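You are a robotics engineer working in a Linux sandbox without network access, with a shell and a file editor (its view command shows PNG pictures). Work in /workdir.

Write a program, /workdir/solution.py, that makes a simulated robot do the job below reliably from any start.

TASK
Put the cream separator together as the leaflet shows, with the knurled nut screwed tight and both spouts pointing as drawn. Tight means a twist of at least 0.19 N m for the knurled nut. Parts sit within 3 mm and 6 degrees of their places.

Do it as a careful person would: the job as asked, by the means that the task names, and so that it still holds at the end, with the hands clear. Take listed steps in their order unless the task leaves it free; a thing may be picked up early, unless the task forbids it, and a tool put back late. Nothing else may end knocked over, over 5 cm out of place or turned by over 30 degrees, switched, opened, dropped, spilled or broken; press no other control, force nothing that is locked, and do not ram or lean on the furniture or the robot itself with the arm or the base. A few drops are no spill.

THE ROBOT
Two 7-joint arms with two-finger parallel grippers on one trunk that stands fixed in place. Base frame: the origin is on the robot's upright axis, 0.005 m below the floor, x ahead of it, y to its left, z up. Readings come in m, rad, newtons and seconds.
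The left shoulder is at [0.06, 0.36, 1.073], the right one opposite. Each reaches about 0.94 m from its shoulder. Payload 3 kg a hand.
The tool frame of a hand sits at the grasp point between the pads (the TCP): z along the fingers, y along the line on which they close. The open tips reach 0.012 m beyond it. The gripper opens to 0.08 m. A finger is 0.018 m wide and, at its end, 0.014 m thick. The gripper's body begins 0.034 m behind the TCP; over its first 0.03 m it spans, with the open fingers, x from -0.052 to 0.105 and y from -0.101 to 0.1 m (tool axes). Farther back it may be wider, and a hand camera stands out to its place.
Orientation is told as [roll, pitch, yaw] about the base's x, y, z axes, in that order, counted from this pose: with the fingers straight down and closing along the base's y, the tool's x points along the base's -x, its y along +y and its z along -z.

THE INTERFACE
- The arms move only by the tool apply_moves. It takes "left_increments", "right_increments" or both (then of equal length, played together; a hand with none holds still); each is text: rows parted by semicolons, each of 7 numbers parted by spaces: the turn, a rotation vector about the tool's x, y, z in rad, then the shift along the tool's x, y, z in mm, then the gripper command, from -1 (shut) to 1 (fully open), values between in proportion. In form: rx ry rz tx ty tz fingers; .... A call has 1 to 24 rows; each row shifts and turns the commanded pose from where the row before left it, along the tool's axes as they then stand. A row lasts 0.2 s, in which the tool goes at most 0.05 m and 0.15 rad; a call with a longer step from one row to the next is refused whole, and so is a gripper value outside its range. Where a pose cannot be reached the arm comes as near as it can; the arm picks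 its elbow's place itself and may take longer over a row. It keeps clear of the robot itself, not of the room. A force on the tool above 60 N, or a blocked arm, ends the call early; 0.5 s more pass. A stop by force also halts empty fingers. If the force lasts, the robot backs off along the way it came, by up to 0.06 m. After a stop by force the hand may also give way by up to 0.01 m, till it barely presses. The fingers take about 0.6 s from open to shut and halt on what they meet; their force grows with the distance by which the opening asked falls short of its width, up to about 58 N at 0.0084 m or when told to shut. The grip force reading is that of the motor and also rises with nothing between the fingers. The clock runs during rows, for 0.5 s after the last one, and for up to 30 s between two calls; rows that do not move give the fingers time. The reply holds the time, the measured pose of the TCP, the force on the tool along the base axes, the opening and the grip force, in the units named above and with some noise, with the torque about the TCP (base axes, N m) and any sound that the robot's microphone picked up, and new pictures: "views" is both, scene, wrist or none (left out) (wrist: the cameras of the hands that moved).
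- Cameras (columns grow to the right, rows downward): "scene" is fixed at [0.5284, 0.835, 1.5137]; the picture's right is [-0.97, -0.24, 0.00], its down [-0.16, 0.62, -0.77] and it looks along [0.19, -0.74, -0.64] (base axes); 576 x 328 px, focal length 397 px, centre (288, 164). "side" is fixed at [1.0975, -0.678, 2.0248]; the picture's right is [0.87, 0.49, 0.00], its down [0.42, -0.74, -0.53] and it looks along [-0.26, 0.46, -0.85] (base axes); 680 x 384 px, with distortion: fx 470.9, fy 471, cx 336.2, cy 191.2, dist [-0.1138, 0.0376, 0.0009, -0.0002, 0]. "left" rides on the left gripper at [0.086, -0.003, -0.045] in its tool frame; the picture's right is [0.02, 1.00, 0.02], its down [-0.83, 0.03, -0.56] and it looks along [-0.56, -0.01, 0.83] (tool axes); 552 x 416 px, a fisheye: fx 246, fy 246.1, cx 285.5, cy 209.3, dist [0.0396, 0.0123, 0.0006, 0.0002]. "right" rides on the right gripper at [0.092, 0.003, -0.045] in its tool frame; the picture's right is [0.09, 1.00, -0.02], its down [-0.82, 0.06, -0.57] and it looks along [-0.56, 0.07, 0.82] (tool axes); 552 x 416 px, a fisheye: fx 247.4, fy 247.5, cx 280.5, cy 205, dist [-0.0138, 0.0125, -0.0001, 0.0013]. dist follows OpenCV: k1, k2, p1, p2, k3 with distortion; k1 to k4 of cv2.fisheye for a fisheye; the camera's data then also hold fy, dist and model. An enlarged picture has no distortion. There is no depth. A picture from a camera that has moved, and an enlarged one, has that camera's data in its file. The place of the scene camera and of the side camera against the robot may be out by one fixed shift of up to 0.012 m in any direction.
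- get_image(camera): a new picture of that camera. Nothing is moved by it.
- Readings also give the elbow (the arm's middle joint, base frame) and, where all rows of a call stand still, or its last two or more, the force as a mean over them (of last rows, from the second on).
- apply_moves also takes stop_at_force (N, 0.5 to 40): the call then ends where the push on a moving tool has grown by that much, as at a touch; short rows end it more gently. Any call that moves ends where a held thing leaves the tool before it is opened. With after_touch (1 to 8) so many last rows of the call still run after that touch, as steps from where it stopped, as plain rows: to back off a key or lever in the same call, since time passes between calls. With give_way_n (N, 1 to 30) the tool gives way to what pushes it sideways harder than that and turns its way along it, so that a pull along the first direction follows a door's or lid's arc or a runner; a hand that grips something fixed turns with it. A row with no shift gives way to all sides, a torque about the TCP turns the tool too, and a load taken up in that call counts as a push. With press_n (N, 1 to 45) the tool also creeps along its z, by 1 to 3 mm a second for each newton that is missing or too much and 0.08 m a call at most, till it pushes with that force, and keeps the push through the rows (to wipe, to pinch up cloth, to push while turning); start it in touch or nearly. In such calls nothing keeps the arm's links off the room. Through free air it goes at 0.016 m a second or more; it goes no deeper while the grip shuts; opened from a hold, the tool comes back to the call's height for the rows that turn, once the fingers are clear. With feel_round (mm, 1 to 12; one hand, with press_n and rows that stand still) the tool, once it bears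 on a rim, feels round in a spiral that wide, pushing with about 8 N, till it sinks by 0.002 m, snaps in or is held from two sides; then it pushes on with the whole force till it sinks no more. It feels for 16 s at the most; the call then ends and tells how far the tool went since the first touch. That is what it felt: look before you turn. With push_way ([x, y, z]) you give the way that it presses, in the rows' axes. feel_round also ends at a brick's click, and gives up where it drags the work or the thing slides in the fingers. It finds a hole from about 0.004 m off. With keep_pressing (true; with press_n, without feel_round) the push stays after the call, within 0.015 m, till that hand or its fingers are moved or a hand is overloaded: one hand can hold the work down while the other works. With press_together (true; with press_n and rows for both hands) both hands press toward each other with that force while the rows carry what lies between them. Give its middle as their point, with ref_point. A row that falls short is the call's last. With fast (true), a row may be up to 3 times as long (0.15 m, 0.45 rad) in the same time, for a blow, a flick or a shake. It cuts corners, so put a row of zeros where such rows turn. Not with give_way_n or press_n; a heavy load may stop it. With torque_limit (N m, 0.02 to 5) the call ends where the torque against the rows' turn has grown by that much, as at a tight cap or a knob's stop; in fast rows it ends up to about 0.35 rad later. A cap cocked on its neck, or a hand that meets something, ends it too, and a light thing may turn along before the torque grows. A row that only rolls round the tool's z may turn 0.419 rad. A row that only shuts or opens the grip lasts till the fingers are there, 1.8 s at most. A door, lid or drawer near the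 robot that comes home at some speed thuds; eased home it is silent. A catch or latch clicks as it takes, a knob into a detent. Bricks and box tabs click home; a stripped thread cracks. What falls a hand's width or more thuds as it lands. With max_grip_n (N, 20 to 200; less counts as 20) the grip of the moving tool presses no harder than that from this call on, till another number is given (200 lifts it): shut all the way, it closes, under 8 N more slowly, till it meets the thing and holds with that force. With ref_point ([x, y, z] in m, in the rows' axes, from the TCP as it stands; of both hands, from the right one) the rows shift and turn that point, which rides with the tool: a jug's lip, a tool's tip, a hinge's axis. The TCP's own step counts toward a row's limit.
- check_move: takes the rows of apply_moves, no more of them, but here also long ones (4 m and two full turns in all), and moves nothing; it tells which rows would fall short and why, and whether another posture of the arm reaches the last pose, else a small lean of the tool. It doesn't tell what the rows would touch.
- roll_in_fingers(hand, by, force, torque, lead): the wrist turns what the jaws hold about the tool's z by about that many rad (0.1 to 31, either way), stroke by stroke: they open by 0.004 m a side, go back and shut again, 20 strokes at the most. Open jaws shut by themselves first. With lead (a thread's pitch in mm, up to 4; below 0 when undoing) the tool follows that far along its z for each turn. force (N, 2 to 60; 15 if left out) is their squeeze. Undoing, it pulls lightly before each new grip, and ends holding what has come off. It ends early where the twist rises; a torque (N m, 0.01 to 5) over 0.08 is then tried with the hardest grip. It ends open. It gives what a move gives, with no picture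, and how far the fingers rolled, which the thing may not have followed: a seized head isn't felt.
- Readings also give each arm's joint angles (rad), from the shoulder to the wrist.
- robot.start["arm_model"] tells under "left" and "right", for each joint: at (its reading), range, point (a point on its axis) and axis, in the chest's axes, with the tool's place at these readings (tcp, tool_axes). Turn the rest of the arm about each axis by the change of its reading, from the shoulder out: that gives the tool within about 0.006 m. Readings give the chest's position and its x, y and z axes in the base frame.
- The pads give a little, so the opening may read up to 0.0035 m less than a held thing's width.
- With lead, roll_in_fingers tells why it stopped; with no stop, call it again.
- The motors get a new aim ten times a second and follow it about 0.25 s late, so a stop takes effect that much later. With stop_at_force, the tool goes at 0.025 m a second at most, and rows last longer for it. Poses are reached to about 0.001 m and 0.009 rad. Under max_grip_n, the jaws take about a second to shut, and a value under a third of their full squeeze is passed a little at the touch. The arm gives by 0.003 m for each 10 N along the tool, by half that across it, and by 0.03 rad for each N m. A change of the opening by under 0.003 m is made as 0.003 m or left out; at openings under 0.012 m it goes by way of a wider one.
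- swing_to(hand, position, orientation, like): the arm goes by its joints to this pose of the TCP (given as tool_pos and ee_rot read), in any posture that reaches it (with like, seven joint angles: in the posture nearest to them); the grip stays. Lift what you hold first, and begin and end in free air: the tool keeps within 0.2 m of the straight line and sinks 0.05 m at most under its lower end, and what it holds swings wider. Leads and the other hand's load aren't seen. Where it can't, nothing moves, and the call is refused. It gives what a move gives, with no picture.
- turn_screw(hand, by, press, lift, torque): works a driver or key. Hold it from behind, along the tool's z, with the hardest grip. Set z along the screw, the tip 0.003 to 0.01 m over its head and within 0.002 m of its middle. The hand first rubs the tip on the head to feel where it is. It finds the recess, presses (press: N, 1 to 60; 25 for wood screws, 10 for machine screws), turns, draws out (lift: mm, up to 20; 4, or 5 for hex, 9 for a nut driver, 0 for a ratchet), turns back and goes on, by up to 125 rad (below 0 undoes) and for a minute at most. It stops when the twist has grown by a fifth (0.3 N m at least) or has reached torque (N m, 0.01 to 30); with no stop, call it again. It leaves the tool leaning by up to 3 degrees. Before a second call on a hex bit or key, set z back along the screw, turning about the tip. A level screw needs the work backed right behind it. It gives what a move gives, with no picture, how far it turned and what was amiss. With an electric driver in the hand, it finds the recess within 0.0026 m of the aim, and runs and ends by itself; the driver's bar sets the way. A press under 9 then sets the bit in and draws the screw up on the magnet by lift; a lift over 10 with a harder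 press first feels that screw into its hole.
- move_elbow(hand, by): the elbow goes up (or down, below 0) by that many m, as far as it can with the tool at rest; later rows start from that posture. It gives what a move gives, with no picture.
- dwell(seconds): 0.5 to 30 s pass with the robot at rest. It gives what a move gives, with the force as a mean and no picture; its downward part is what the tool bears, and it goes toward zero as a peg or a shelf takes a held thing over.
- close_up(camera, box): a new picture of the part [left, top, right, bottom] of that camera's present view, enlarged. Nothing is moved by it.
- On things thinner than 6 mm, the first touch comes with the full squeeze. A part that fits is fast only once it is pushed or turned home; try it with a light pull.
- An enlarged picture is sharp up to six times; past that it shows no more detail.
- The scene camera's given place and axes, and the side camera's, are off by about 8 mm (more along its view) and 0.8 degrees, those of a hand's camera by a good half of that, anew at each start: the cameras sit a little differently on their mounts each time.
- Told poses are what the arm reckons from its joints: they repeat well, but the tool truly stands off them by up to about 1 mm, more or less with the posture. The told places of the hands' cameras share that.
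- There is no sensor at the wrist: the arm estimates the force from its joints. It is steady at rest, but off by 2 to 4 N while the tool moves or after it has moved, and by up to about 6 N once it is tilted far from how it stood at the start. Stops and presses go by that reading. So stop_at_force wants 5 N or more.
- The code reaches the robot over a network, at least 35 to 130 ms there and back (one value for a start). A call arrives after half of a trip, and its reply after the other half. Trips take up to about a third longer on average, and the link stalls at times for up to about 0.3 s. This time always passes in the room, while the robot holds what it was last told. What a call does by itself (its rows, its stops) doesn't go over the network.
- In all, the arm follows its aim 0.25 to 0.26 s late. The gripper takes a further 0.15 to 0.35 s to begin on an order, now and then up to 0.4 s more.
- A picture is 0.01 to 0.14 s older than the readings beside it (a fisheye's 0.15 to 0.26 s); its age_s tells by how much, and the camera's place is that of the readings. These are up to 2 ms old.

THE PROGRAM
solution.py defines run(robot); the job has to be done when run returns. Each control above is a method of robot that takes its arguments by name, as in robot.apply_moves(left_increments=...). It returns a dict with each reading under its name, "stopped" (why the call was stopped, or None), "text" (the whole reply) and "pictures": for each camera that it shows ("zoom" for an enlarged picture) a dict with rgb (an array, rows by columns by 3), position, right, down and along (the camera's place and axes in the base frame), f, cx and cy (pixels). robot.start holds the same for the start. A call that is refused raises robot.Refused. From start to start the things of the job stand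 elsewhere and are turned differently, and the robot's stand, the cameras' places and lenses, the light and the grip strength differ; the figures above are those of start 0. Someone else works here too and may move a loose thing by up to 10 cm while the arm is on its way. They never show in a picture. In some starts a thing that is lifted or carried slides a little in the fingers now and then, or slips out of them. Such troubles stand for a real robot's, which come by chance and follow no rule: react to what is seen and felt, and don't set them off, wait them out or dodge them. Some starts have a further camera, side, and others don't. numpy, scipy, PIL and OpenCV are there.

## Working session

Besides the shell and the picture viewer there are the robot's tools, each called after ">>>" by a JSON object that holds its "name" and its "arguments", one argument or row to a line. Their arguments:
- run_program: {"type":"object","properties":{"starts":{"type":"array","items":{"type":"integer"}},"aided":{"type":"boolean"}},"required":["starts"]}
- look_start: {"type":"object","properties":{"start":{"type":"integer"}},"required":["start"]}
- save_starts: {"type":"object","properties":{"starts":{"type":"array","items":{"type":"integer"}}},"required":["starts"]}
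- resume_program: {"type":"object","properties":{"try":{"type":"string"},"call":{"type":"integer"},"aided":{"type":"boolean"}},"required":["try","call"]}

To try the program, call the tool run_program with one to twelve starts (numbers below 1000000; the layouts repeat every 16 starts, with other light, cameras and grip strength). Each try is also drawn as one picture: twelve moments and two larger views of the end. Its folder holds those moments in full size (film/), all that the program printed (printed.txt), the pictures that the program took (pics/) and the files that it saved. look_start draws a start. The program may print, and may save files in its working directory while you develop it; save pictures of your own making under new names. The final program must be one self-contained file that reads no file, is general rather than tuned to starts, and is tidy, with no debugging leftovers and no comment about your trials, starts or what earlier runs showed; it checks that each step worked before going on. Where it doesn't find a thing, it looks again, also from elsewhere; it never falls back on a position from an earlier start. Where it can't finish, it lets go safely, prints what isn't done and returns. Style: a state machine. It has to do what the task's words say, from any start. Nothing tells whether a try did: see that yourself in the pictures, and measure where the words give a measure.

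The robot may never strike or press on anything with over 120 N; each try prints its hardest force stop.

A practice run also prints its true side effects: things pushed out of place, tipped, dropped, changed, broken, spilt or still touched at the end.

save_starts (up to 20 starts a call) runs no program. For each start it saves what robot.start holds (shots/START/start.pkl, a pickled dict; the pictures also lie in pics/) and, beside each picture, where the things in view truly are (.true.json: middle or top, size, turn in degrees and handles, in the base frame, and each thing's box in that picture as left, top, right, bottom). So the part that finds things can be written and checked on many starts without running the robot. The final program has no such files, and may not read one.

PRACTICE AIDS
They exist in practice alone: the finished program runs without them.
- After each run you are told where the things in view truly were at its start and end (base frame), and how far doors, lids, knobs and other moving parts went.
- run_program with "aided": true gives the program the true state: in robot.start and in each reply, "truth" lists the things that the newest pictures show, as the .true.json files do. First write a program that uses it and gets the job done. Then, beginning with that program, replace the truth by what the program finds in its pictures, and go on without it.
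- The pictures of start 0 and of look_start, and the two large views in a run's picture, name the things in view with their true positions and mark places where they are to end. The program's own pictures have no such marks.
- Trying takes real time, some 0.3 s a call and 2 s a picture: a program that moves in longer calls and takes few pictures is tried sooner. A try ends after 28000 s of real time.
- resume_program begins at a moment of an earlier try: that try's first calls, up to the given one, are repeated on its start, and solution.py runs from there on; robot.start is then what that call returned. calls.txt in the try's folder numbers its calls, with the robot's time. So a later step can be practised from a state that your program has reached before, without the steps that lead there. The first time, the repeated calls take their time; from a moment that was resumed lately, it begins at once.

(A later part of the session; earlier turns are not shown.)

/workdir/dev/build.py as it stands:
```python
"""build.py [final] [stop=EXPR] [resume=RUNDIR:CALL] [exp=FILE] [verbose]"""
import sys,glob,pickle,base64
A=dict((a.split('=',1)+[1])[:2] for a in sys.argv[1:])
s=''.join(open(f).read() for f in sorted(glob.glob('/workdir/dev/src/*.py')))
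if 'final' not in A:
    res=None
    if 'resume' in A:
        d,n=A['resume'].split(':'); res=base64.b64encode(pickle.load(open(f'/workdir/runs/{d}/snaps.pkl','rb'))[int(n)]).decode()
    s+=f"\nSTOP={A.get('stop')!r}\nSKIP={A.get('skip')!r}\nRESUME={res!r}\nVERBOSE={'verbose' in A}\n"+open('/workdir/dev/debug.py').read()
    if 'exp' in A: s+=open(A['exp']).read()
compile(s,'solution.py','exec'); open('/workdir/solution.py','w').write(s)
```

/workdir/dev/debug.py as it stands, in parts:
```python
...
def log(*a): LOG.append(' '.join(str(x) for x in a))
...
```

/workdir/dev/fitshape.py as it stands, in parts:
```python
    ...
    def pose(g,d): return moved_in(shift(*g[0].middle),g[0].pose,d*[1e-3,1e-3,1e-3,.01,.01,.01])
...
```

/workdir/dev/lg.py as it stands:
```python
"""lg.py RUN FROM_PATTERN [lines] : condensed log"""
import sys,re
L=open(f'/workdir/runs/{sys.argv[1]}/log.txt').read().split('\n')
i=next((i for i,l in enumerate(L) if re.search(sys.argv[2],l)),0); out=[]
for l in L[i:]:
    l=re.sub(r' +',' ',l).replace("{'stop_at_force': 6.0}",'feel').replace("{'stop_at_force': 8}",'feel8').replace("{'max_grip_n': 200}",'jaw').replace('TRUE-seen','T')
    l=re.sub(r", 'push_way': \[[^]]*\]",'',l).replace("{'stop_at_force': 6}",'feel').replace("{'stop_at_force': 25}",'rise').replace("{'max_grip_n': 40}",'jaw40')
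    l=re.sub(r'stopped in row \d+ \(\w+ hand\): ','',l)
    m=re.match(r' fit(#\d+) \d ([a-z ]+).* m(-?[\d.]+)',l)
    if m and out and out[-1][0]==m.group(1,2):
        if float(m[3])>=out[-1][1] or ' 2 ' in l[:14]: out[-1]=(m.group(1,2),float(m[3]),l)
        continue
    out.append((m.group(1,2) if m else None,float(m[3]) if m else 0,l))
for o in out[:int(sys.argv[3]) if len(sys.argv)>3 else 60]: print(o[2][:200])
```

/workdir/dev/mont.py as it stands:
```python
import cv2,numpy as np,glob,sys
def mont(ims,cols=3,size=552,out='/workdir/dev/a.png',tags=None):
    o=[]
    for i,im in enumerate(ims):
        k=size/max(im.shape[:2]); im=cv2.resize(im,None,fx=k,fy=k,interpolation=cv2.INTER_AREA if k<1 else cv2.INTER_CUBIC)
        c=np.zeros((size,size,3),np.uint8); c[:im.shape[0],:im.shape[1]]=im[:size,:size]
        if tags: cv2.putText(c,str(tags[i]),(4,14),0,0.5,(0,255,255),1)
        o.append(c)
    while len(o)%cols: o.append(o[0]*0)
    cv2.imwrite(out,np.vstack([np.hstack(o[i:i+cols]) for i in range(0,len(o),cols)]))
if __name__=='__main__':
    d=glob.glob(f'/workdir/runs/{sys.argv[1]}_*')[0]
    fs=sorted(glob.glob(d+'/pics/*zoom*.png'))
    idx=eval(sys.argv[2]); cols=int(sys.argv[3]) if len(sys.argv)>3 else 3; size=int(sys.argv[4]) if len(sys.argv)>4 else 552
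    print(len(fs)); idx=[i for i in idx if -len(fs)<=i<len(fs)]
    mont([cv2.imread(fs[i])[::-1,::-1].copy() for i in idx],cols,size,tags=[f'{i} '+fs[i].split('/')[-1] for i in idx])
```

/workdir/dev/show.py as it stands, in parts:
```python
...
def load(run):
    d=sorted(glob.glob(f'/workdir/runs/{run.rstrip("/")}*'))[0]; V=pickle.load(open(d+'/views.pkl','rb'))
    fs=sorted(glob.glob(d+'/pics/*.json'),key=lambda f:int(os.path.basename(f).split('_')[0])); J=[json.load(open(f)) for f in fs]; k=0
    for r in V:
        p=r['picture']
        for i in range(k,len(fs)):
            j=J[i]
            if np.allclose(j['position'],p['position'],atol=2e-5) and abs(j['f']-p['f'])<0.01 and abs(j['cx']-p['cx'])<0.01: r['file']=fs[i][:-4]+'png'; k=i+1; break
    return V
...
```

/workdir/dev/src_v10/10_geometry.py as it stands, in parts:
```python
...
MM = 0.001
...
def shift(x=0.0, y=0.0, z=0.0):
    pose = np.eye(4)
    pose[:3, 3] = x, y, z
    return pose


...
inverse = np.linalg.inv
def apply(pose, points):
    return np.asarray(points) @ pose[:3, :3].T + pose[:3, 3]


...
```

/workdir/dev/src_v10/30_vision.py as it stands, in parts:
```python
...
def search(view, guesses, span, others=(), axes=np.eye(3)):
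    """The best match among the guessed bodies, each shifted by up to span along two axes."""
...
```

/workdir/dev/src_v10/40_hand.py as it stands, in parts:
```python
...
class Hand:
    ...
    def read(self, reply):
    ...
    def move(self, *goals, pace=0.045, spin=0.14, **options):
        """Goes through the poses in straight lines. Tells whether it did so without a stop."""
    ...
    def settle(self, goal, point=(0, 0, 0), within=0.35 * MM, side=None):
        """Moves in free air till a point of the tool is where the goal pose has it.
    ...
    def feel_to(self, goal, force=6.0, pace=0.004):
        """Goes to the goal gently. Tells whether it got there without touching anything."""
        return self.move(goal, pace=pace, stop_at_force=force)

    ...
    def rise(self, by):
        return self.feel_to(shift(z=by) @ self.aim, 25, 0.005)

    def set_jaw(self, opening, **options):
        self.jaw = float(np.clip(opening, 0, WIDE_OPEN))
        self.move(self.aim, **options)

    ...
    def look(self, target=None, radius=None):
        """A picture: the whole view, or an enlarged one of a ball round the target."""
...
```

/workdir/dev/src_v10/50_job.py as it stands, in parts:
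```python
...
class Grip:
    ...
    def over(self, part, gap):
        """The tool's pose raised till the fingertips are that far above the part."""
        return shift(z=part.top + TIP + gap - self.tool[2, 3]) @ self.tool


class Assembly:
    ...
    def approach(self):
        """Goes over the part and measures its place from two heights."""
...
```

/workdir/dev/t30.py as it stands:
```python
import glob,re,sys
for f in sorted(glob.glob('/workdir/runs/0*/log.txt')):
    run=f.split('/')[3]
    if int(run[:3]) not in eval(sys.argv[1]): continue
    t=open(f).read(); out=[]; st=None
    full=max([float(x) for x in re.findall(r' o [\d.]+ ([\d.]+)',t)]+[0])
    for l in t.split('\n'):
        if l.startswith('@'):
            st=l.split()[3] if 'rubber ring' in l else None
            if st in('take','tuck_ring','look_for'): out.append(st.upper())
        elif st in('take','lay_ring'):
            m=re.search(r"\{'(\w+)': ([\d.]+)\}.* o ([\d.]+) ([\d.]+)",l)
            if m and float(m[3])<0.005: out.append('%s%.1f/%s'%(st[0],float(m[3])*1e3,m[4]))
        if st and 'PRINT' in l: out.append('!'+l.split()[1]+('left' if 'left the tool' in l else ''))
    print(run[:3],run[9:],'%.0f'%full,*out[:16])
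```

```bash
cd /workdir/dev; python3 t30.py '(65,72)' | cut -c1-150; python3 lg.py 072_start77 'choose rubber' 75 | grep -v "rise\|recover\|@.*choose\|^ rubber\|^@.*\(carry\|approach\|look_for\|take\)"| sed 's/yaw None tilt None//' | cut -c1-130;  python3 lg.py 072_start82 'choose rubber' 30 | grep -v "rise\|recover\|@.*choose\|^ rubber\|^@.*\(carry\|approach\|look_for\|take\)"| sed 's/yaw None tilt None//' | cut -c1-130
```

```text
065 68 58 TAKE t1.4/0.8 t1.6/2.6 l1.6/2.4
065 69 35 TAKE t2.3/4.2 t2.1/3.9 l2.1/3.3
065 70 66 TAKE t0.0/56.8 t1.9/4.4 l1.9/5.0
065 71 33 TAKE t2.5/5.2 t2.2/4.4 l2.2/4.3
065 72 60 TAKE t1.9/0.0 t1.5/2.5 l1.5/1.6
065 73 40 TAKE !take: LOOK_FOR TAKE !take: LOOK_FOR TAKE t2.4/3.5 t2.4/3.7 l2.4/3.5
065 74 56 TAKE t1.8/2.2 t1.8/1.8 l1.8/2.6
065 75 66 TAKE t1.7/5.0 t1.5/4.5 l1.5/4.7
072 76 35 TAKE t2.1/4.2 t2.1/4.0 l2.1/4.5
072 77 37 TAKE t1.9/0.1 t1.9/0.0 l1.9/0.0 !check: LOOK_FOR TAKE t1.3/0.1 t1.3/0.0 l1.3/0.1 !check: LOOK_FOR TAKE !take: LOOK_FOR TAKE
072 78 44 TAKE t0.0/37.0 t1.6/1.1 l1.6/1.4
072 79 34 TAKE t1.9/0.0 t1.5/1.0 l1.5/0.8
072 80 32 TAKE t0.0/32.0 t2.6/3.0 l2.6/3.3
072 81 45 TAKE t1.8/2.4 t1.8/2.6 l1.8/2.8
072 82 34 TAKE t2.0/0.0 t2.0/0.2 l2.2/0.2 !check: LOOK_FOR !look_for: LOOK_FOR !look_for: LOOK_FOR !look_for: LOOK_FOR !look_for: LOOK_FOR !look_for: 
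072 83 56 TAKE t2.0/5.5 t1.9/6.4 l1.9/5.4
 grip rubber ring right yaw 25 lean 0.00 reach 0.200 room 0.006
 fit#117 1 rubber ring [ 642.1 -306.2 765.6] h-1.0 t0.0 m0.77 T [ 0.9 0.2 -0.4]  z 0.769
 fit#119 2 rubber ring [ 642.1 -306.3 765.7] h-1.0 t0.0 m0.59 T [ 0.9 0.3 -0.5]  z 0.769
 #122 feel8 [ 653.6 -330.1 777.6] F [-1.7, -1.6, 1.7] Tz 0.22 o 0.016 0.0 
 #123 jaw [ 654. -330. 777.9] F [-0.9, -1.8, 2.1] Tz 0.12 o 0.0019 0.1 
@125 t253 r290/324MB lay_ring rubber ring right
 #127 feel [ 729.3 -107.7 853.9] F [-1.4, -2.5, -1.5] Tz 0.08 o 0.0019 0.0 
 #131 jaw [ 729.9 -108.6 853.2] F [-0.8, -2.4, -1.4] Tz 0.09 o 0.0061 0.1 
@132 t264 r299/324MB check rubber ring right
 fit#134 1 rubber ring [708.8 -90.4 823.1] h23.7 t7.9 m0.36 T [ -50.6 -245.8 -63.9]  z 0.769
 fit#136 2 rubber ring [705. -87.2 825.3] h22.8 t2.9 m0.24 T [ -47.1 -248.7 -66.1]  z 0.769
 fit#138 1 rubber ring [706.1 -80.6 826.5] h9.6 t15.1 m0.28 T [ -47.9 -255. -67.3]  z 0.769
PRINT check: the rubber ring isn't seen on its seat
 fit#142 1 rubber ring [706. -87.4 823.4] h26.0 t0.7 m0.37 T [ -48. -248.6 -64.2]  z 0.769
 fit#144 1 rubber ring [705.2 -87.6 825.2] h22.0 t1.8 m0.32 T [ -47.2 -248.4 -66. ]  z 0.769
 fit#146 1 rubber ring [705.9 -86.9 823.3] h21.9 t0.7 m0.34 T [ -47.9 -249.1 -64.1]  z 0.769
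 locate#154 109 first 0.00 rubber ring [ 658.2 -336. 761.3] h-50.5 t9.7 m0.48 T [-0. 0.2 -2. ]  z 0.769
 grip rubber ring right yaw 168 lean 0.17 reach 0.204 room 0.002
 fit#157 1 rubber ring [ 658.8 -335.9 762. ] h-50.5 t9.7 m0.51 T [-0.7 0.2 -2.8]  z 0.769
 fit#159 2 rubber ring [ 659.5 -335.8 761.7] h-50.5 t9.7 m0.30 T [-1.4 0. -2.4]  z 0.769
 #161 feel8 [ 664.4 -310.6 781.5] F [-0.3, -1.0, 1.5] Tz 0.09 o 0.0166 0.0 touch
 #162 feel8 [ 664.2 -311. 781.4] F [-0.9, -1.0, 1.6] Tz 0.07 o 0.0166 0.1 touch
 #163 jaw [ 664.2 -311. 781.4] F [-0.6, -0.9, 1.1] Tz 0.1 o 0.0013 0.1 
@165 t329 r393/324MB lay_ring rubber ring right
 #167 feel [704.4 -54. 857.9] F [-1.1, 0.2, 0.7] Tz 0.18 o 0.0013 0.1 
 #172 jaw [704.7 -54. 857.2] F [0.2, -0.3, -1.6] Tz 0.15 o 0.0064 0.1 
@173 t341 r402/324MB check rubber ring right
 fit#175 1 rubber ring [704.3 -86.4 822.7] h-32.7 t3.3 m0.40 T [ -46.4 -249.7 -63.6]  z 0.769
 fit#177 2 rubber ring [704.8 -87.4 826.6] h-37.2 t3.0 m0.15 T [ -46.9 -248.6 -67.4]  z 0.769
 fit#179 1 rubber ring [710.6 -88.2 822.4] h-40.6 t8.1 m0.30 T [ -52.4 -247.9 -63.2]  z 0.769
PRINT check: the rubber ring isn't seen on its seat
 fit#183 1 rubber ring [712.1 -85.3 825.2] h-35.3 t19.1 m0.27 T [ -53.6 -250.4 -65.9]  z 0.769
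 fit#185 1 rubber ring [705.3 -87.7 823.5] h-32.0 t3.6 m0.44 T [ -47.3 -248.2 -64.3]  z 0.769
 fit#187 1 rubber ring [704.7 -87.7 834.2] h-34.2 t20.0 m0.31 T [ -46.2 -248.1 -74.9]  z 0.769
 locate#195 109 first 0.00 rubber ring [ 657.9 -336.1 761.3] h-50.1 t10.3 m0.47 T [ 0.2 0.4 -2.1]  z 0.769
 grip rubber ring right yaw -13 lean 0.18 reach 0.206 room 0.002
 fit#197 1 rubber ring [ 658.2 -335.9 760.8] h-50.1 t10.3 m0.47 T [-0.1 0.2 -1.6]  z 0.769
 fit#199 2 rubber ring [ 658.4 -335.7 760.5] h-50.1 t10.3 m0.38 T [-0.3 0. -1.2]  z 0.769
 #201 feel8 [ 663.4 -312.4 781.5] F [0.2, -0.6, 1.5] Tz 0.12 o 0.0163 0.1 touch
 #202 feel8 [ 663.2 -312.5 781.5] F [0.7, -0.4, 0.5] Tz 0.1 o 0.0163 0.0 touch
PRINT take: the hand met something on its way to the rubber ring
@204 t401 r497/324MB survey rubber ring right
 locate#225 1 first 0.65 float [676.4 11.1 747.1] h-2.6 t0.3 m0.76 T [-1.4 -0.2 -0.2] yaw -101.0 tilt 0 z [0.747, 0.777]
 locate#230 1 first 0.58 rubber ring [ 657.8 -336.4 760.8] h0.1 t1.3 m0.32 T [ 0.1 0.4 -1.6]  z 0.769
 locate#234 1 first 0.51 tap plug [ 597. -439.3 756.6] h140.4 t0.4 m0.69 T [0.2 0.1 0.3] yaw -40.0 tilt 0 z [0.757, 0.839]
 locate#238 1 first 0.49 rubber ring [ 657.7 -335.9 758. ] h-0.2 t3.3 m0.37 T [ 0.2 -0.1 1.2]  z 0.769
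 bowl hood [582. -33.1 746.6] h0.0 t0.0 m0.85 T [-1. -0.9 0.3] yaw -114.0 tilt 0 z [0.747, 0.797]
 cone disc [ 541.1 -438.2 765.7] h0.0 t0.0 m0.85 T [0.9 0.2 0.3] yaw 21.0 tilt 0 z [0.766, 0.782]
 cone disc [ 557.1 -364.4 765.7] h0.0 t0.0 m0.84 T [-0.1 0.4 0.3] yaw -20.0 tilt 0 z [0.766, 0.782]
 knurled nut [ 611.4 -362.7 756.6] h0.0 t0.0 m0.83 T [0.6 0.7 0.4] yaw -90.0 tilt 0 z [0.757, 0.769]
 cone disc [ 588.4 -217. 765.7] h0.0 t0.0 m0.82 T [ 0.6 -0. 0.3] yaw 134.0 tilt 0 z [0.766, 0.782]
 top disc [ 659.2 -232.2 765.7] h0.0 t0.0 m0.80 T [ 0.8 0.2 -0.2] yaw 90.0 tilt 0 z [0.766, 0.795]
 grip rubber ring right yaw -177 lean 0.00 reach 0.121 room 0.006
 fit#139 1 rubber ring [ 700.9 -126.4 766.7] h0.0 t0.0 m0.75 T [ 0.1 -0.6 -0.7]  z 0.769
 fit#141 2 rubber ring [ 700.9 -126.4 766.8] h0.0 t0.0 m0.59 T [ 0.1 -0.6 -0.7]  z 0.769
 #144 feel8 [ 702.4 -154.6 778.8] F [-1.0, -2.2, 5.2] Tz 0.08 o 0.0172 0.1 
 #145 jaw [ 702.5 -154.5 779.1] F [1.1, 0.2, 5.0] Tz 0.07 o 0.002 0.0 
@147 t292 r363/323MB lay_ring rubber ring right
 #150 feel [720.5 66.8 860.5] F [1.7, -0.1, -0.1] Tz 0.05 o 0.0022 0.2 
 #154 jaw [719.5 65.8 859.3] F [2.6, -0.9, 0.6] Tz 0.21 o 0.0062 0.1 
@155 t305 r404/323MB check rubber ring right
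 #158 swing_to {'hand': 'right', 'position': [0.42, -0.52, 1.17], 'orientation': [0.0, 0.0, 0.0], 'like': [-0.4, -0.5, 0.0, 2.3, 0
 fit#161 1 rubber ring [712. 99.2 825.8] h7.5 t8.7 m0.30 T [ 3.9 -15.5 15.2]  z 0.851
 fit#163 2 rubber ring [712.6 99.4 832.2] h9.6 t1.9 m0.19 T [ 3.4 -15.4 8.8]  z 0.851
 fit#165 1 rubber ring [716.1 95.3 833.5] h16.6 t6.6 m0.36 T [ 0. -11.4 7.6]  z 0.851
PRINT check: the rubber ring isn't seen on its seat
 fit#169 1 rubber ring [715.6 84.2 841.6] h7.5 t13.4 m0.62 T [ 0.5 0.2 -0.5]  z 0.851
 fit#171 1 rubber ring [719. 88.9 828.5] h12.4 t12.0 m0.44 T [-2.6 -4.8 12.7]  z 0.851
 fit#173 1 rubber ring [711.8 99.4 831. ] h4.9 t2.8 m0.36 T [ 4.2 -15.4 10.1]  z 0.851
 locate#190 109 first 0.00 rubber ring [ 710. -122.1 765.2] h106.5 t74.6 m0.35 T [ 4.2 205.6 77.3]  z 0.851
PRINT look_for: the rubber ring wasn't found
```

```bash
cd /workdir/dev; cat > xq.py <<'E'

def experiment(job, spy):
    hand, grip = job.hand, job.grip
    def note(tag, pic=False):
        s = ''
        if pic:
            hand.look()
            for t in spy.last:
                if t['name'] == 'rubber ring':
                    c = apply(inverse(hand.pose), np.array(t['centre'])) * 1e3
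                    s = 'centre in tool %s' % c
        log('X', tag, 'o %.1f f %.1f Fz %.1f' % (hand.opening * 1e3, hand.reply[hand.side + '_grip_force'], hand.force[2]), s)
    for o in (1.6, 1.1, 0.6, 0.0, 1.6, 1.1, 0.6):
        hand.settle(grip.over(job.part, 0.004), within=0.6 * MM)
        hand.feel_to(grip.tool, 8, 0.005); note('down', True)
        hand.set_jaw(o * MM, max_grip_n=200 if o else 20); note('shut %.1f' % o)
        hand.move(*[hand.aim] * 3); note(' wait')
        hand.rise(0.05); note(' up', True)
        hand.move(*[hand.aim] * 20); note(' later', True)
        hand.feel_to(grip.tool, 8, 0.005)
        hand.set_jaw(grip.opening, max_grip_n=200)
        hand.rise(0.02)
        try: job.approach()
        except Setback as e: log('X', e)
E
python3 build.py resume=072_start82:141 exp=xq.py
```

```text
(no output)
```

>>> {"name": "resume_program", "arguments": {
  "try": "072_start82",
  "call": 141,
  "aided": true
}}

```text
start 82: the program ran to its end; ended at 446 s after 108 calls; force stops 0; side effects: none; picture: runs/073_start82/film.png
truly, at the start (base frame, m): bowl bottom middle [0.832, -0.001, 0.786], turned -68.0 degrees; rubber ring middle [0.701, -0.127, 0.768]; cone disc middle [0.603, -0.076, 0.775], turned -106.0 degrees; cone disc middle [0.628, -0.152, 0.775], turned -73.0 degrees; cone disc middle [0.652, -0.229, 0.775], turned 9.0 degrees; cone disc middle [0.677, -0.305, 0.775], turned 77.0 degrees; top disc middle [0.677, -0.052, 0.782], turned 56.0 degrees; bowl hood middle [0.575, 0.141, 0.773], turned -101.0 degrees; milk spout middle [0.726, 0.514, 0.774], turned -84.0 degrees; cream spout middle [0.896, -0.234, 0.765], turned 132.0 degrees; float chamber middle [0.799, 0.225, 0.771], turned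 -120.0 degrees; float middle [0.663, 0.212, 0.762], turned -92.0 degrees; milk tank middle [0.573, 0.399, 0.788], turned -77.0 degrees; tap plug middle [0.746, -0.259, 0.801], turned 52.0 degrees; knurled nut middle [0.719, -0.214, 0.763], turned -35.0 degrees; drying board middle [0.677, -0.179, 0.766], turned -72.0 degrees
truly, at the end (base frame, m): bowl bottom middle [0.712, 0.1, 0.863], turned -20.0 degrees; rubber ring middle [0.698, -0.165, 0.763]; cone disc middle [0.603, -0.071, 0.775], turned -106.0 degrees; cone disc middle [0.627, -0.148, 0.775], turned -73.0 degrees; cone disc middle [0.652, -0.224, 0.775], turned 9.0 degrees; cone disc middle [0.677, -0.301, 0.775], turned 77.0 degrees; top disc middle [0.676, -0.047, 0.782], turned 56.0 degrees; bowl hood middle [0.575, 0.141, 0.773], turned -101.0 degrees; milk spout middle [0.726, 0.514, 0.774], turned -84.0 degrees; cream spout middle [0.896, -0.234, 0.765], turned 132.0 degrees; float chamber middle [0.799, 0.225, 0.771], turned -120.0 degrees; float middle [0.663, 0.212, 0.762], turned -92.0 degrees; milk tank middle [0.573, 0.399, 0.788], turned -77.0 degrees; tap plug middle [0.746, -0.256, 0.801], turned 52.0 degrees; knurled nut middle [0.718, -0.212, 0.763], turned -31.0 degrees; drying board middle [0.676, -0.173, 0.766], turned -72.0 degrees
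done 1, real 455 s
```

```bash
cd /workdir/dev; grep "^X" ../runs/073_start82/log.txt | sed 's/centre in tool//; s/^X//' | paste - - - - - | sed 's/  */ /g'
```

```text
 down o 17.2 f 0.1 Fz 3.8 [ 0. -27.7 11.1]	 shut 1.6 o 2.0 f 0.0 Fz 5.2 	 wait o 2.0 f 0.0 Fz 5.2 	 up o 1.1 f 0.0 Fz -0.7 [ 0.2 -27.7 59.2]	 later o 1.1 f 0.0 Fz -0.7 [ 0.3 -27.7 59.2]
 the rubber ring is no longer where it was	 down o 17.2 f 0.0 Fz 3.3 [ -0.8 -31.9 10.9]	 shut 1.1 o 0.0 f 31.3 Fz 4.1 	 wait o 0.0 f 30.9 Fz 4.1 	 up o 0.0 f 30.8 Fz 0.3 [ -2.6 -22.5 26.6]
 later o 0.0 f 29.1 Fz 0.4 [ -2.5 -22.6 26.5]	 down o 16.9 f 0.1 Fz 3.5 [ -1.4 -29.3 10.9]	 shut 0.6 o 0.0 f 32.3 Fz 3.7 	 wait o 0.0 f 32.8 Fz 5.3 	 up o 0.0 f 32.1 Fz -0.5 [ -5.7 -22.3 19.4]
 later o 0.0 f 31.7 Fz -0.4 [ -5.7 -22.2 19.7]	 down o 16.9 f 0.0 Fz 3.0 [ -2.1 -28.8 10.6]	 shut 0.0 o 1.1 f 12.0 Fz 3.2 	 wait o 0.9 f 12.2 Fz 3.2 	 up o 0.9 f 11.8 Fz 0.1 [ -3.5 -20.7 26.1]
 later o 0.9 f 11.9 Fz 0.1 [ -2.5 -21.7 27. ]	 the rubber ring is no longer where it was	 down o 16.7 f 0.4 Fz 5.1 [23.3 12.7 16.3]	 shut 1.6 o 2.6 f 2.6 Fz 2.6 	 wait o 1.8 f 3.2 Fz 3.1 
 up o 1.8 f 3.2 Fz 0.9 [ 6.8 17.3 39.5]	 later o 1.5 f 3.3 Fz 0.8 [ 3.5 21. 38.4]	 the rubber ring is no longer where it was	 down o 16.5 f 0.0 Fz 3.2 [ 2.6 22. 16.9]	 shut 1.1 o 0.0 f 33.1 Fz 2.5 
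 wait o 0.0 f 33.1 Fz 3.0 	 up o 0.0 f 32.8 Fz -1.2 [ 2.3 20.1 29.1]	 later o 0.0 f 33.0 Fz -1.1 [ 2.3 20.1 29. ]	 the rubber ring is no longer where it was	 down o 17.4 f 1.1 Fz 3.8 [ 1.4 19.2 13.9]
 shut 0.6 o 0.0 f 24.5 Fz 4.0 	 wait o 0.0 f 25.2 Fz 4.0 	 up o 0.0 f 24.4 Fz -0.7 [ 1.3 22.8 31.4]	 later o 0.0 f 24.4 Fz -0.5 [ 1.3 21.8 32. ]	 the rubber ring is no longer where it was
```

```bash
cd /workdir/dev; grep -n "RING_SQUEEZE\b.*=\|RING_LEAN.*=" src_v*/50_job.py | grep -v yield | cut -c1-170; grep -ln "ring\|RING" x*.py e*.py p*.py y*.py; cat xr.py; python3 - <<'E'
import glob,pickle,numpy as np,re
from show import *
np.set_printoptions(precision=0,suppress=True)
for f in sorted(glob.glob('/workdir/runs/0[567][2569]_*/views.pkl')):
    run=f.split('/')[3]
    if run[:3] not in('056','059','065','072'): continue
    t=open(f.replace('views.pkl','log.txt')).read()
    V=pickle.load(open(f,'rb'))
    r=next((r for r in V if r['state']=='approach' and r['part'][0]=='rubber ring'),None)
    if not r: continue
    T=[x for x in r['truth'] if x['name']=='rubber ring'][0]
    t=t[t.index('take rubber ring'):]
    m=re.search(r"\{'max_grip_n': 200\} \[\s*(\S+)\s+(\S+)\s+([\d.]+)\s*\] F \[.*, (\S+)\] .* o (\S+) (\S+)",t)
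    m2=re.search(r"\{'stop_at_force': 25\}.* o (\S+) (\S+)",t[m.end():])
    print(run[9:],'s%.2f'%(r['size']*1e3),'z%.1f'%(float(m[3])-T['centre'][2]*1e3),'F'+m[4],'%.1f/%s'%(float(m2[1])*1e3,m2[2]),end=' | ')
E
```

```text
src_v10/50_job.py:42:RING_SQUEEZE = 0.0016
src_v10/50_job.py:44:RING_LEAN = 0.5                     # keeps the hand off the bowl's tube when it lays the ring in
src_v10/50_job.py:589:            hand.set_jaw(RING_SQUEEZE, max_grip_n=FULL_GRIP)
src_v2/50_job.py:33:RING_LEAN = 0.5                     # keeps the hand off the bowl's tube when it lays the ring in
src_v3/50_job.py:35:RING_LEAN = 0.5                     # keeps the hand off the bowl's tube when it lays the ring in
src_v4/50_job.py:35:RING_LEAN = 0.5                     # keeps the hand off the bowl's tube when it lays the ring in
src_v5/50_job.py:35:RING_LEAN = 0.5                     # keeps the hand off the bowl's tube when it lays the ring in
src_v6/50_job.py:37:RING_LEAN = 0.5                     # keeps the hand off the bowl's tube when it lays the ring in
src_v7/50_job.py:39:RING_SQUEEZE = 0.0016
src_v7/50_job.py:41:RING_LEAN = 0.5                     # keeps the hand off the bowl's tube when it lays the ring in
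src_v7/50_job.py:478:            hand.set_jaw(RING_SQUEEZE, max_grip_n=FULL_GRIP)
src_v8/50_job.py:41:RING_SQUEEZE = 0.0016
src_v8/50_job.py:43:RING_LEAN = 0.5                     # keeps the hand off the bowl's tube when it lays the ring in
src_v8/50_job.py:534:            hand.set_jaw(RING_SQUEEZE, max_grip_n=FULL_GRIP)
src_v9/50_job.py:41:RING_SQUEEZE = 0.0016
src_v9/50_job.py:43:RING_LEAN = 0.5                     # keeps the hand off the bowl's tube when it lays the ring in
src_v9/50_job.py:540:            hand.set_jaw(RING_SQUEEZE, max_grip_n=FULL_GRIP)
x1.py
x6.py
xdrop.py
xq.py
xr.py
e1.py
p1.py
p3.py
p4.py
p5.py

def experiment(job, spy):
    h = job.hand; p = job.part
    def lk(): h.look(apply(h.pose, (0, 0, 0.02)), 0.055)
    h.set_jaw(RING_SQUEEZE, max_grip_n=200); lk()
    h.set_jaw(0.012); lk()
    h.set_jaw(RING_SQUEEZE, max_grip_n=200); lk()
    h.rise(0.03); lk()
    h.rise(0.04); lk()
    h.set_jaw(0, max_grip_n=20); lk()
49 s1.05 z9.0 F2.0 1.8/1.3 | 50 s1.07 z11.1 F4.4 2.0/0.1 | 51 s0.95 z9.5 F4.6 1.8/6.4 | 52 s0.95 z9.7 F6.5 2.3/2.9 | 53 s0.92 z10.4 F3.1 2.0/4.2 | 54 s0.92 z10.5 F4.9 2.0/1.4 | 55 s0.98 z10.9 F6.1 2.4/2.8 | 55 s0.98 z10.6 F6.2 1.9/4.0 | 57 s0.98 z10.4 F-0.6 2.2/4.5 | 58 s1.06 z8.3 F-0.4 1.8/3.3 | 59 s1.05 z8.1 F1.4 1.6/2.1 | 60 s0.96 z10.8 F2.7 2.1/4.0 | 62 s1.00 z10.9 F4.0 1.8/1.2 | 63 s1.03 z11.0 F4.8 1.8/1.1 | 64 s1.00 z9.0 F-0.2 2.1/6.2 | 65 s1.05 z9.5 F2.6 1.8/3.3 | 66 s1.07 z11.4 F4.8 1.8/2.5 | 67 s0.95 z10.0 F2.4 2.1/5.1 | 68 s0.95 z10.4 F7.4 1.6/2.6 | 69 s0.92 z10.8 F5.6 2.1/3.9 | 70 s0.92 z8.1 F0.6 1.9/4.4 | 71 s0.98 z10.6 F5.0 2.2/4.4 | 72 s1.08 z10.2 F4.6 1.5/2.5 | 73 s0.98 z10.5 F2.9 2.4/3.7 | 74 s1.06 z8.6 F-0.6 1.8/1.8 | 75 s1.05 z8.7 F-1.9 1.5/4.5 | 76 s0.95 z10.1 F0.4 2.1/4.0 | 77 s1.00 z10.9 F2.1 1.9/0.0 | 78 s1.00 z12.1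 F3.4 1.6/1.1 | 79 s1.03 z11.2 F3.4 1.5/1.0 | 80 s1.00 z9.0 F0.8 2.6/3.0 | 81 s1.05 z8.8 F0.5 1.8/2.6 | 82 s1.07 z11.1 F5.0 2.0/0.2 | 83 s0.95 z9.9 F2.8 1.9/6.4 | 
```

```bash
cd /workdir/dev; cat > xq.py <<'E'

def experiment(job, spy):
    hand, grip = job.hand, job.grip
    def ring():
        hand.look(apply(hand.pose, (0, 0, 0.012)), 0.03)
        return next(t for t in spy.last if t['name'] == 'rubber ring')
    c0 = None
    for up in (0, 0.5, 1.0):
      for o, g in ((1.6, 200), (1.25, 200), (0, 20), (0, 200), (1.6, 20)):
        hand.settle(grip.over(job.part, 0.004), within=0.6 * MM)
        t = ring(); c = np.array(t['centre']); c0 = c if c0 is None else c0
        tool = shift(*(c - c0)[:2]) @ grip.tool
        if up: hand.settle(shift(z=(1.3 + up) * MM) @ tool)
        else: hand.feel_to(tool, 8, 0.005)
        z = hand.pose[2, 3] - c[2]; at = hand.aim
        hand.set_jaw(o * MM, max_grip_n=g); a = '%.1f/%.1f' % (hand.opening * 1e3, hand.reply[hand.side + '_grip_force'])
        hand.rise(0.01); b = '%.1f/%.1f' % (hand.opening * 1e3, hand.reply[hand.side + '_grip_force'])
        t2 = ring()
        log('X', spy.n, up, o, g, 'z%.1f' % (z * 1e3), a, b, 'rose %.0f' % (1e3 * (t2['top_z'] - t['top_z'])), (c - c0) * 1e3)
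        hand.move(shift(z=0.002) @ at)
        hand.set_jaw(grip.opening, max_grip_n=200)
E
python3 build.py resume=072_start82:141 exp=xq.py
```

```text
(no output)
```

>>> {"name": "resume_program", "arguments": {
  "try": "072_start82",
  "call": 141,
  "aided": true
}}

```text
start 82: the program ran to its end; ended at 456 s after 156 calls; force stops 0; side effects: sep ring is still touched; picture: runs/074_start82/film.png
truly, at the start (base frame, m): bowl bottom middle [0.832, -0.001, 0.786], turned -68.0 degrees; rubber ring middle [0.701, -0.127, 0.768]; cone disc middle [0.603, -0.076, 0.775], turned -106.0 degrees; cone disc middle [0.628, -0.152, 0.775], turned -73.0 degrees; cone disc middle [0.652, -0.229, 0.775], turned 9.0 degrees; cone disc middle [0.677, -0.305, 0.775], turned 77.0 degrees; top disc middle [0.677, -0.052, 0.782], turned 56.0 degrees; bowl hood middle [0.575, 0.141, 0.773], turned -101.0 degrees; milk spout middle [0.726, 0.514, 0.774], turned -84.0 degrees; cream spout middle [0.896, -0.234, 0.765], turned 132.0 degrees; float chamber middle [0.799, 0.225, 0.771], turned -120.0 degrees; float middle [0.663, 0.212, 0.762], turned -92.0 degrees; milk tank middle [0.573, 0.399, 0.788], turned -77.0 degrees; tap plug middle [0.746, -0.259, 0.801], turned 52.0 degrees; knurled nut middle [0.719, -0.214, 0.763], turned -35.0 degrees; drying board middle [0.677, -0.179, 0.766], turned -72.0 degrees
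truly, at the end (base frame, m): bowl bottom middle [0.712, 0.1, 0.863], turned -20.0 degrees; rubber ring middle [0.696, -0.118, 0.764]; cone disc middle [0.603, -0.073, 0.775], turned -106.0 degrees; cone disc middle [0.627, -0.149, 0.775], turned -73.0 degrees; cone disc middle [0.652, -0.226, 0.775], turned 10.0 degrees; cone disc middle [0.677, -0.302, 0.775], turned 77.0 degrees; top disc middle [0.676, -0.049, 0.782], turned 56.0 degrees; bowl hood middle [0.575, 0.141, 0.773], turned -101.0 degrees; milk spout middle [0.726, 0.514, 0.774], turned -84.0 degrees; cream spout middle [0.896, -0.234, 0.765], turned 132.0 degrees; float chamber middle [0.799, 0.225, 0.771], turned -120.0 degrees; float middle [0.663, 0.212, 0.762], turned -92.0 degrees; milk tank middle [0.573, 0.399, 0.788], turned -77.0 degrees; tap plug middle [0.747, -0.259, 0.801], turned 52.0 degrees; knurled nut middle [0.719, -0.211, 0.763], turned -35.0 degrees; drying board middle [0.677, -0.177, 0.766], turned -72.0 degrees
done 1, real 613 s
```

```bash
cd /workdir/dev; grep "^X" ../runs/074_start82/log.txt
```

```text
X 148 0 1.6 200 z10.8 2.2/0.4 2.2/0.0 rose 13 [0. 0. 0.]
X 156 0 1.25 200 z6.8 0.0/27.6 0.0/28.0 rose 2 [-1.  6.  4.]
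X 164 0 0 20 z12.7 0.0/18.9 0.0/18.8 rose 7 [-9. 10. -2.]
X 172 0 0 200 z13.7 0.0/31.1 0.0/30.7 rose 9 [-14.  11.  -3.]
X 181 0 1.6 20 z16.7 2.4/0.0 1.5/0.4 rose 5 [-21.   6.  -6.]
X 194 0.5 1.6 200 z17.4 1.8/1.0 1.8/1.1 rose 8 [-22.   4.  -6.]
X 206 0.5 1.25 200 z17.8 0.0/26.6 0.0/26.2 rose 12 [-22.   3.  -6.]
X 218 0.5 0 20 z11.6 0.4/18.0 0.2/17.8 rose 4 [-8.  6. -1.]
X 232 0.5 0 200 z14.1 0.0/27.7 0.0/26.7 rose 7 [-4. 10. -3.]
X 242 0.5 1.6 20 z16.2 9.9/1.3 6.2/2.1 rose 0 [-5. 12. -5.]
X 252 1.0 1.6 200 z16.5 2.0/0.2 2.0/0.1 rose 7 [-4. 12. -5.]
X 260 1.0 1.25 200 z13.4 0.0/32.0 0.0/30.7 rose 4 [-3.  5. -2.]
X 270 1.0 0 20 z13.0 0.4/14.3 0.4/14.1 rose 4 [-5. 10. -1.]
X 280 1.0 0 200 z14.3 0.0/29.5 0.0/29.1 rose 3 [-4. 10. -3.]
X 295 1.0 1.6 20 z13.5 1.8/2.9 1.5/2.7 rose 3 [-4. 10. -2.]
```

```bash
cd /workdir/dev; python3 - <<'E'
from show import *
V=load('074_start82'); print([r['n'] for r in V][:8])
ims=[cv2.resize(cv2.imread(r['file'])[::-1,::-1],(320,320)) for r in V[:4]]
V=load('073_start82'); W=[r for r in V if r['picture'].get('dist') is not None and 'file' in r]; print([r['n'] for r in W][:12])
im2=[cv2.resize(cv2.imread(W[i]['file'])[::-1,::-1][20:200,185:365],(320,320),interpolation=cv2.INTER_CUBIC) for i in (3,4,7,10)]
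cv2.imwrite('a.png',np.vstack([np.hstack(ims),np.hstack(im2)]))
E
```

```text
[144, 148, 152, 156, 160, 164, 168, 172]
[146, 150, 152, 162, 166, 168, 178, 182, 184, 195, 199, 201]
```

View /workdir/dev/a.png

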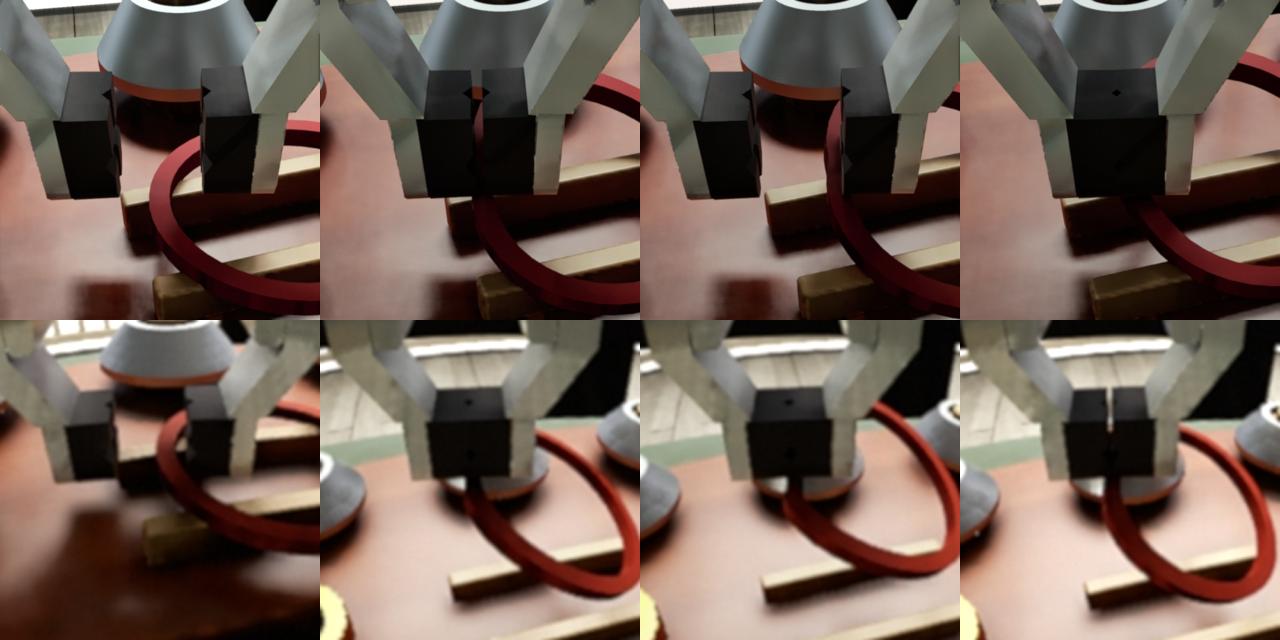

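```bash
cd /workdir/dev && ls ../runs | tail -5 && wc -l src/*.py && grep -n "ring\|RING" src/50_job.py | head -120
```

```text
072_start81
072_start82
072_start83
073_start82
074_start82
   105 src/10_geometry.py
   308 src/20_shapes.py
   436 src/30_vision.py
   258 src/40_hand.py
   947 src/50_job.py
  2054 total
17:    Step(RING, BOWL, 80.4, 158),
29:SPINDLE_FLATS, RING_RELEASE, THREAD_START, TUBE_TOP, PLUG_ENTERED = 84, 96.7, 139, 146, 209.5
30:LEVELS = {DISC: 19, TOP_DISC: 19, RING: 19, NUT: 10, PLUG: 10}      # on the drying board
34:            RING: [(0, 0, 36, 19)]}                                 # columns: x, y, radius, top
42:RING_SQUEEZE = 0.0016
44:RING_LEAN = 0.5                     # keeps the hand off the bowl's tube when it lays the ring in
77:        self.rails = None           # heading of the drying board and of the rails under the ring
112:        """Whether a part is in the fingers. The ring is too soft to be felt: it is taken to be."""
114:        return bool(grip and grip.shut and (grip.hand.squeezing or self.part.shape is RING))
161:            floor = (60 if self.part.shape is RING else 15) * self.size
176:                tool = hand.viewpoint(target, distance + more, hand.bearing(target) + yaw * share,
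274:        return self.view_of(spot, 0.48, 0.21, -hand.bearing(spot), 1.04 - 1.15 * x)
342:        seen = best_of(finds, DOUBTFUL if shape is RING or self.setbacks > 2 else FOUND)
384:        opening = min(WIDE_OPEN, hold.width * part.size + (0.012 if shape is RING else 0.016))
402:                if shape is RING:
404:                    yield 3 * over_rails, grip(wall @ fingers, wall @ turn(x=-side * RING_LEAN) @ fingers)
499:            frame = standing(place_of(part.pose), hand.bearing(part.middle) + off)
574:        """The shifts that bring the part out from under a spout or the tank, if it stands there."""
588:        if shape is RING:
589:            hand.set_jaw(RING_SQUEEZE, max_grip_n=FULL_GRIP)
659:        return self.lay_ring if self.part.shape is RING else self.line_up
732:    def lay_ring(self):
733:        """The hand can't follow the ring into the bowl, so it lets go just over the bowl's rim."""
734:        hand, end = self.hand, self.tool_at(RING_RELEASE)
738:            raise Setback("the hand met something on its way down with the rubber ring")
740:        self.release(RING.hold.width * self.size + 0.002)
755:        tools = {hand: tool_pose(place, hand.bearing(place) + hand.twist_range.mean())
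824:        if part.shape is RING:
825:            return self.again(self.tuck_ring)
831:    def tuck_ring(self):
832:        """With the side of the shut fingers, pushes in the ring where it lies on the bowl's rim."""
833:        rim = apply(self.part.drawing, circle(RING.radius, 0)[:, :3]) - place_of(self.goal)
855:        yaw = wrapped(drawn + np.pi - self.hand.bearing(channel)) + 0.4 * np.sin(2 * self.setbacks)
```

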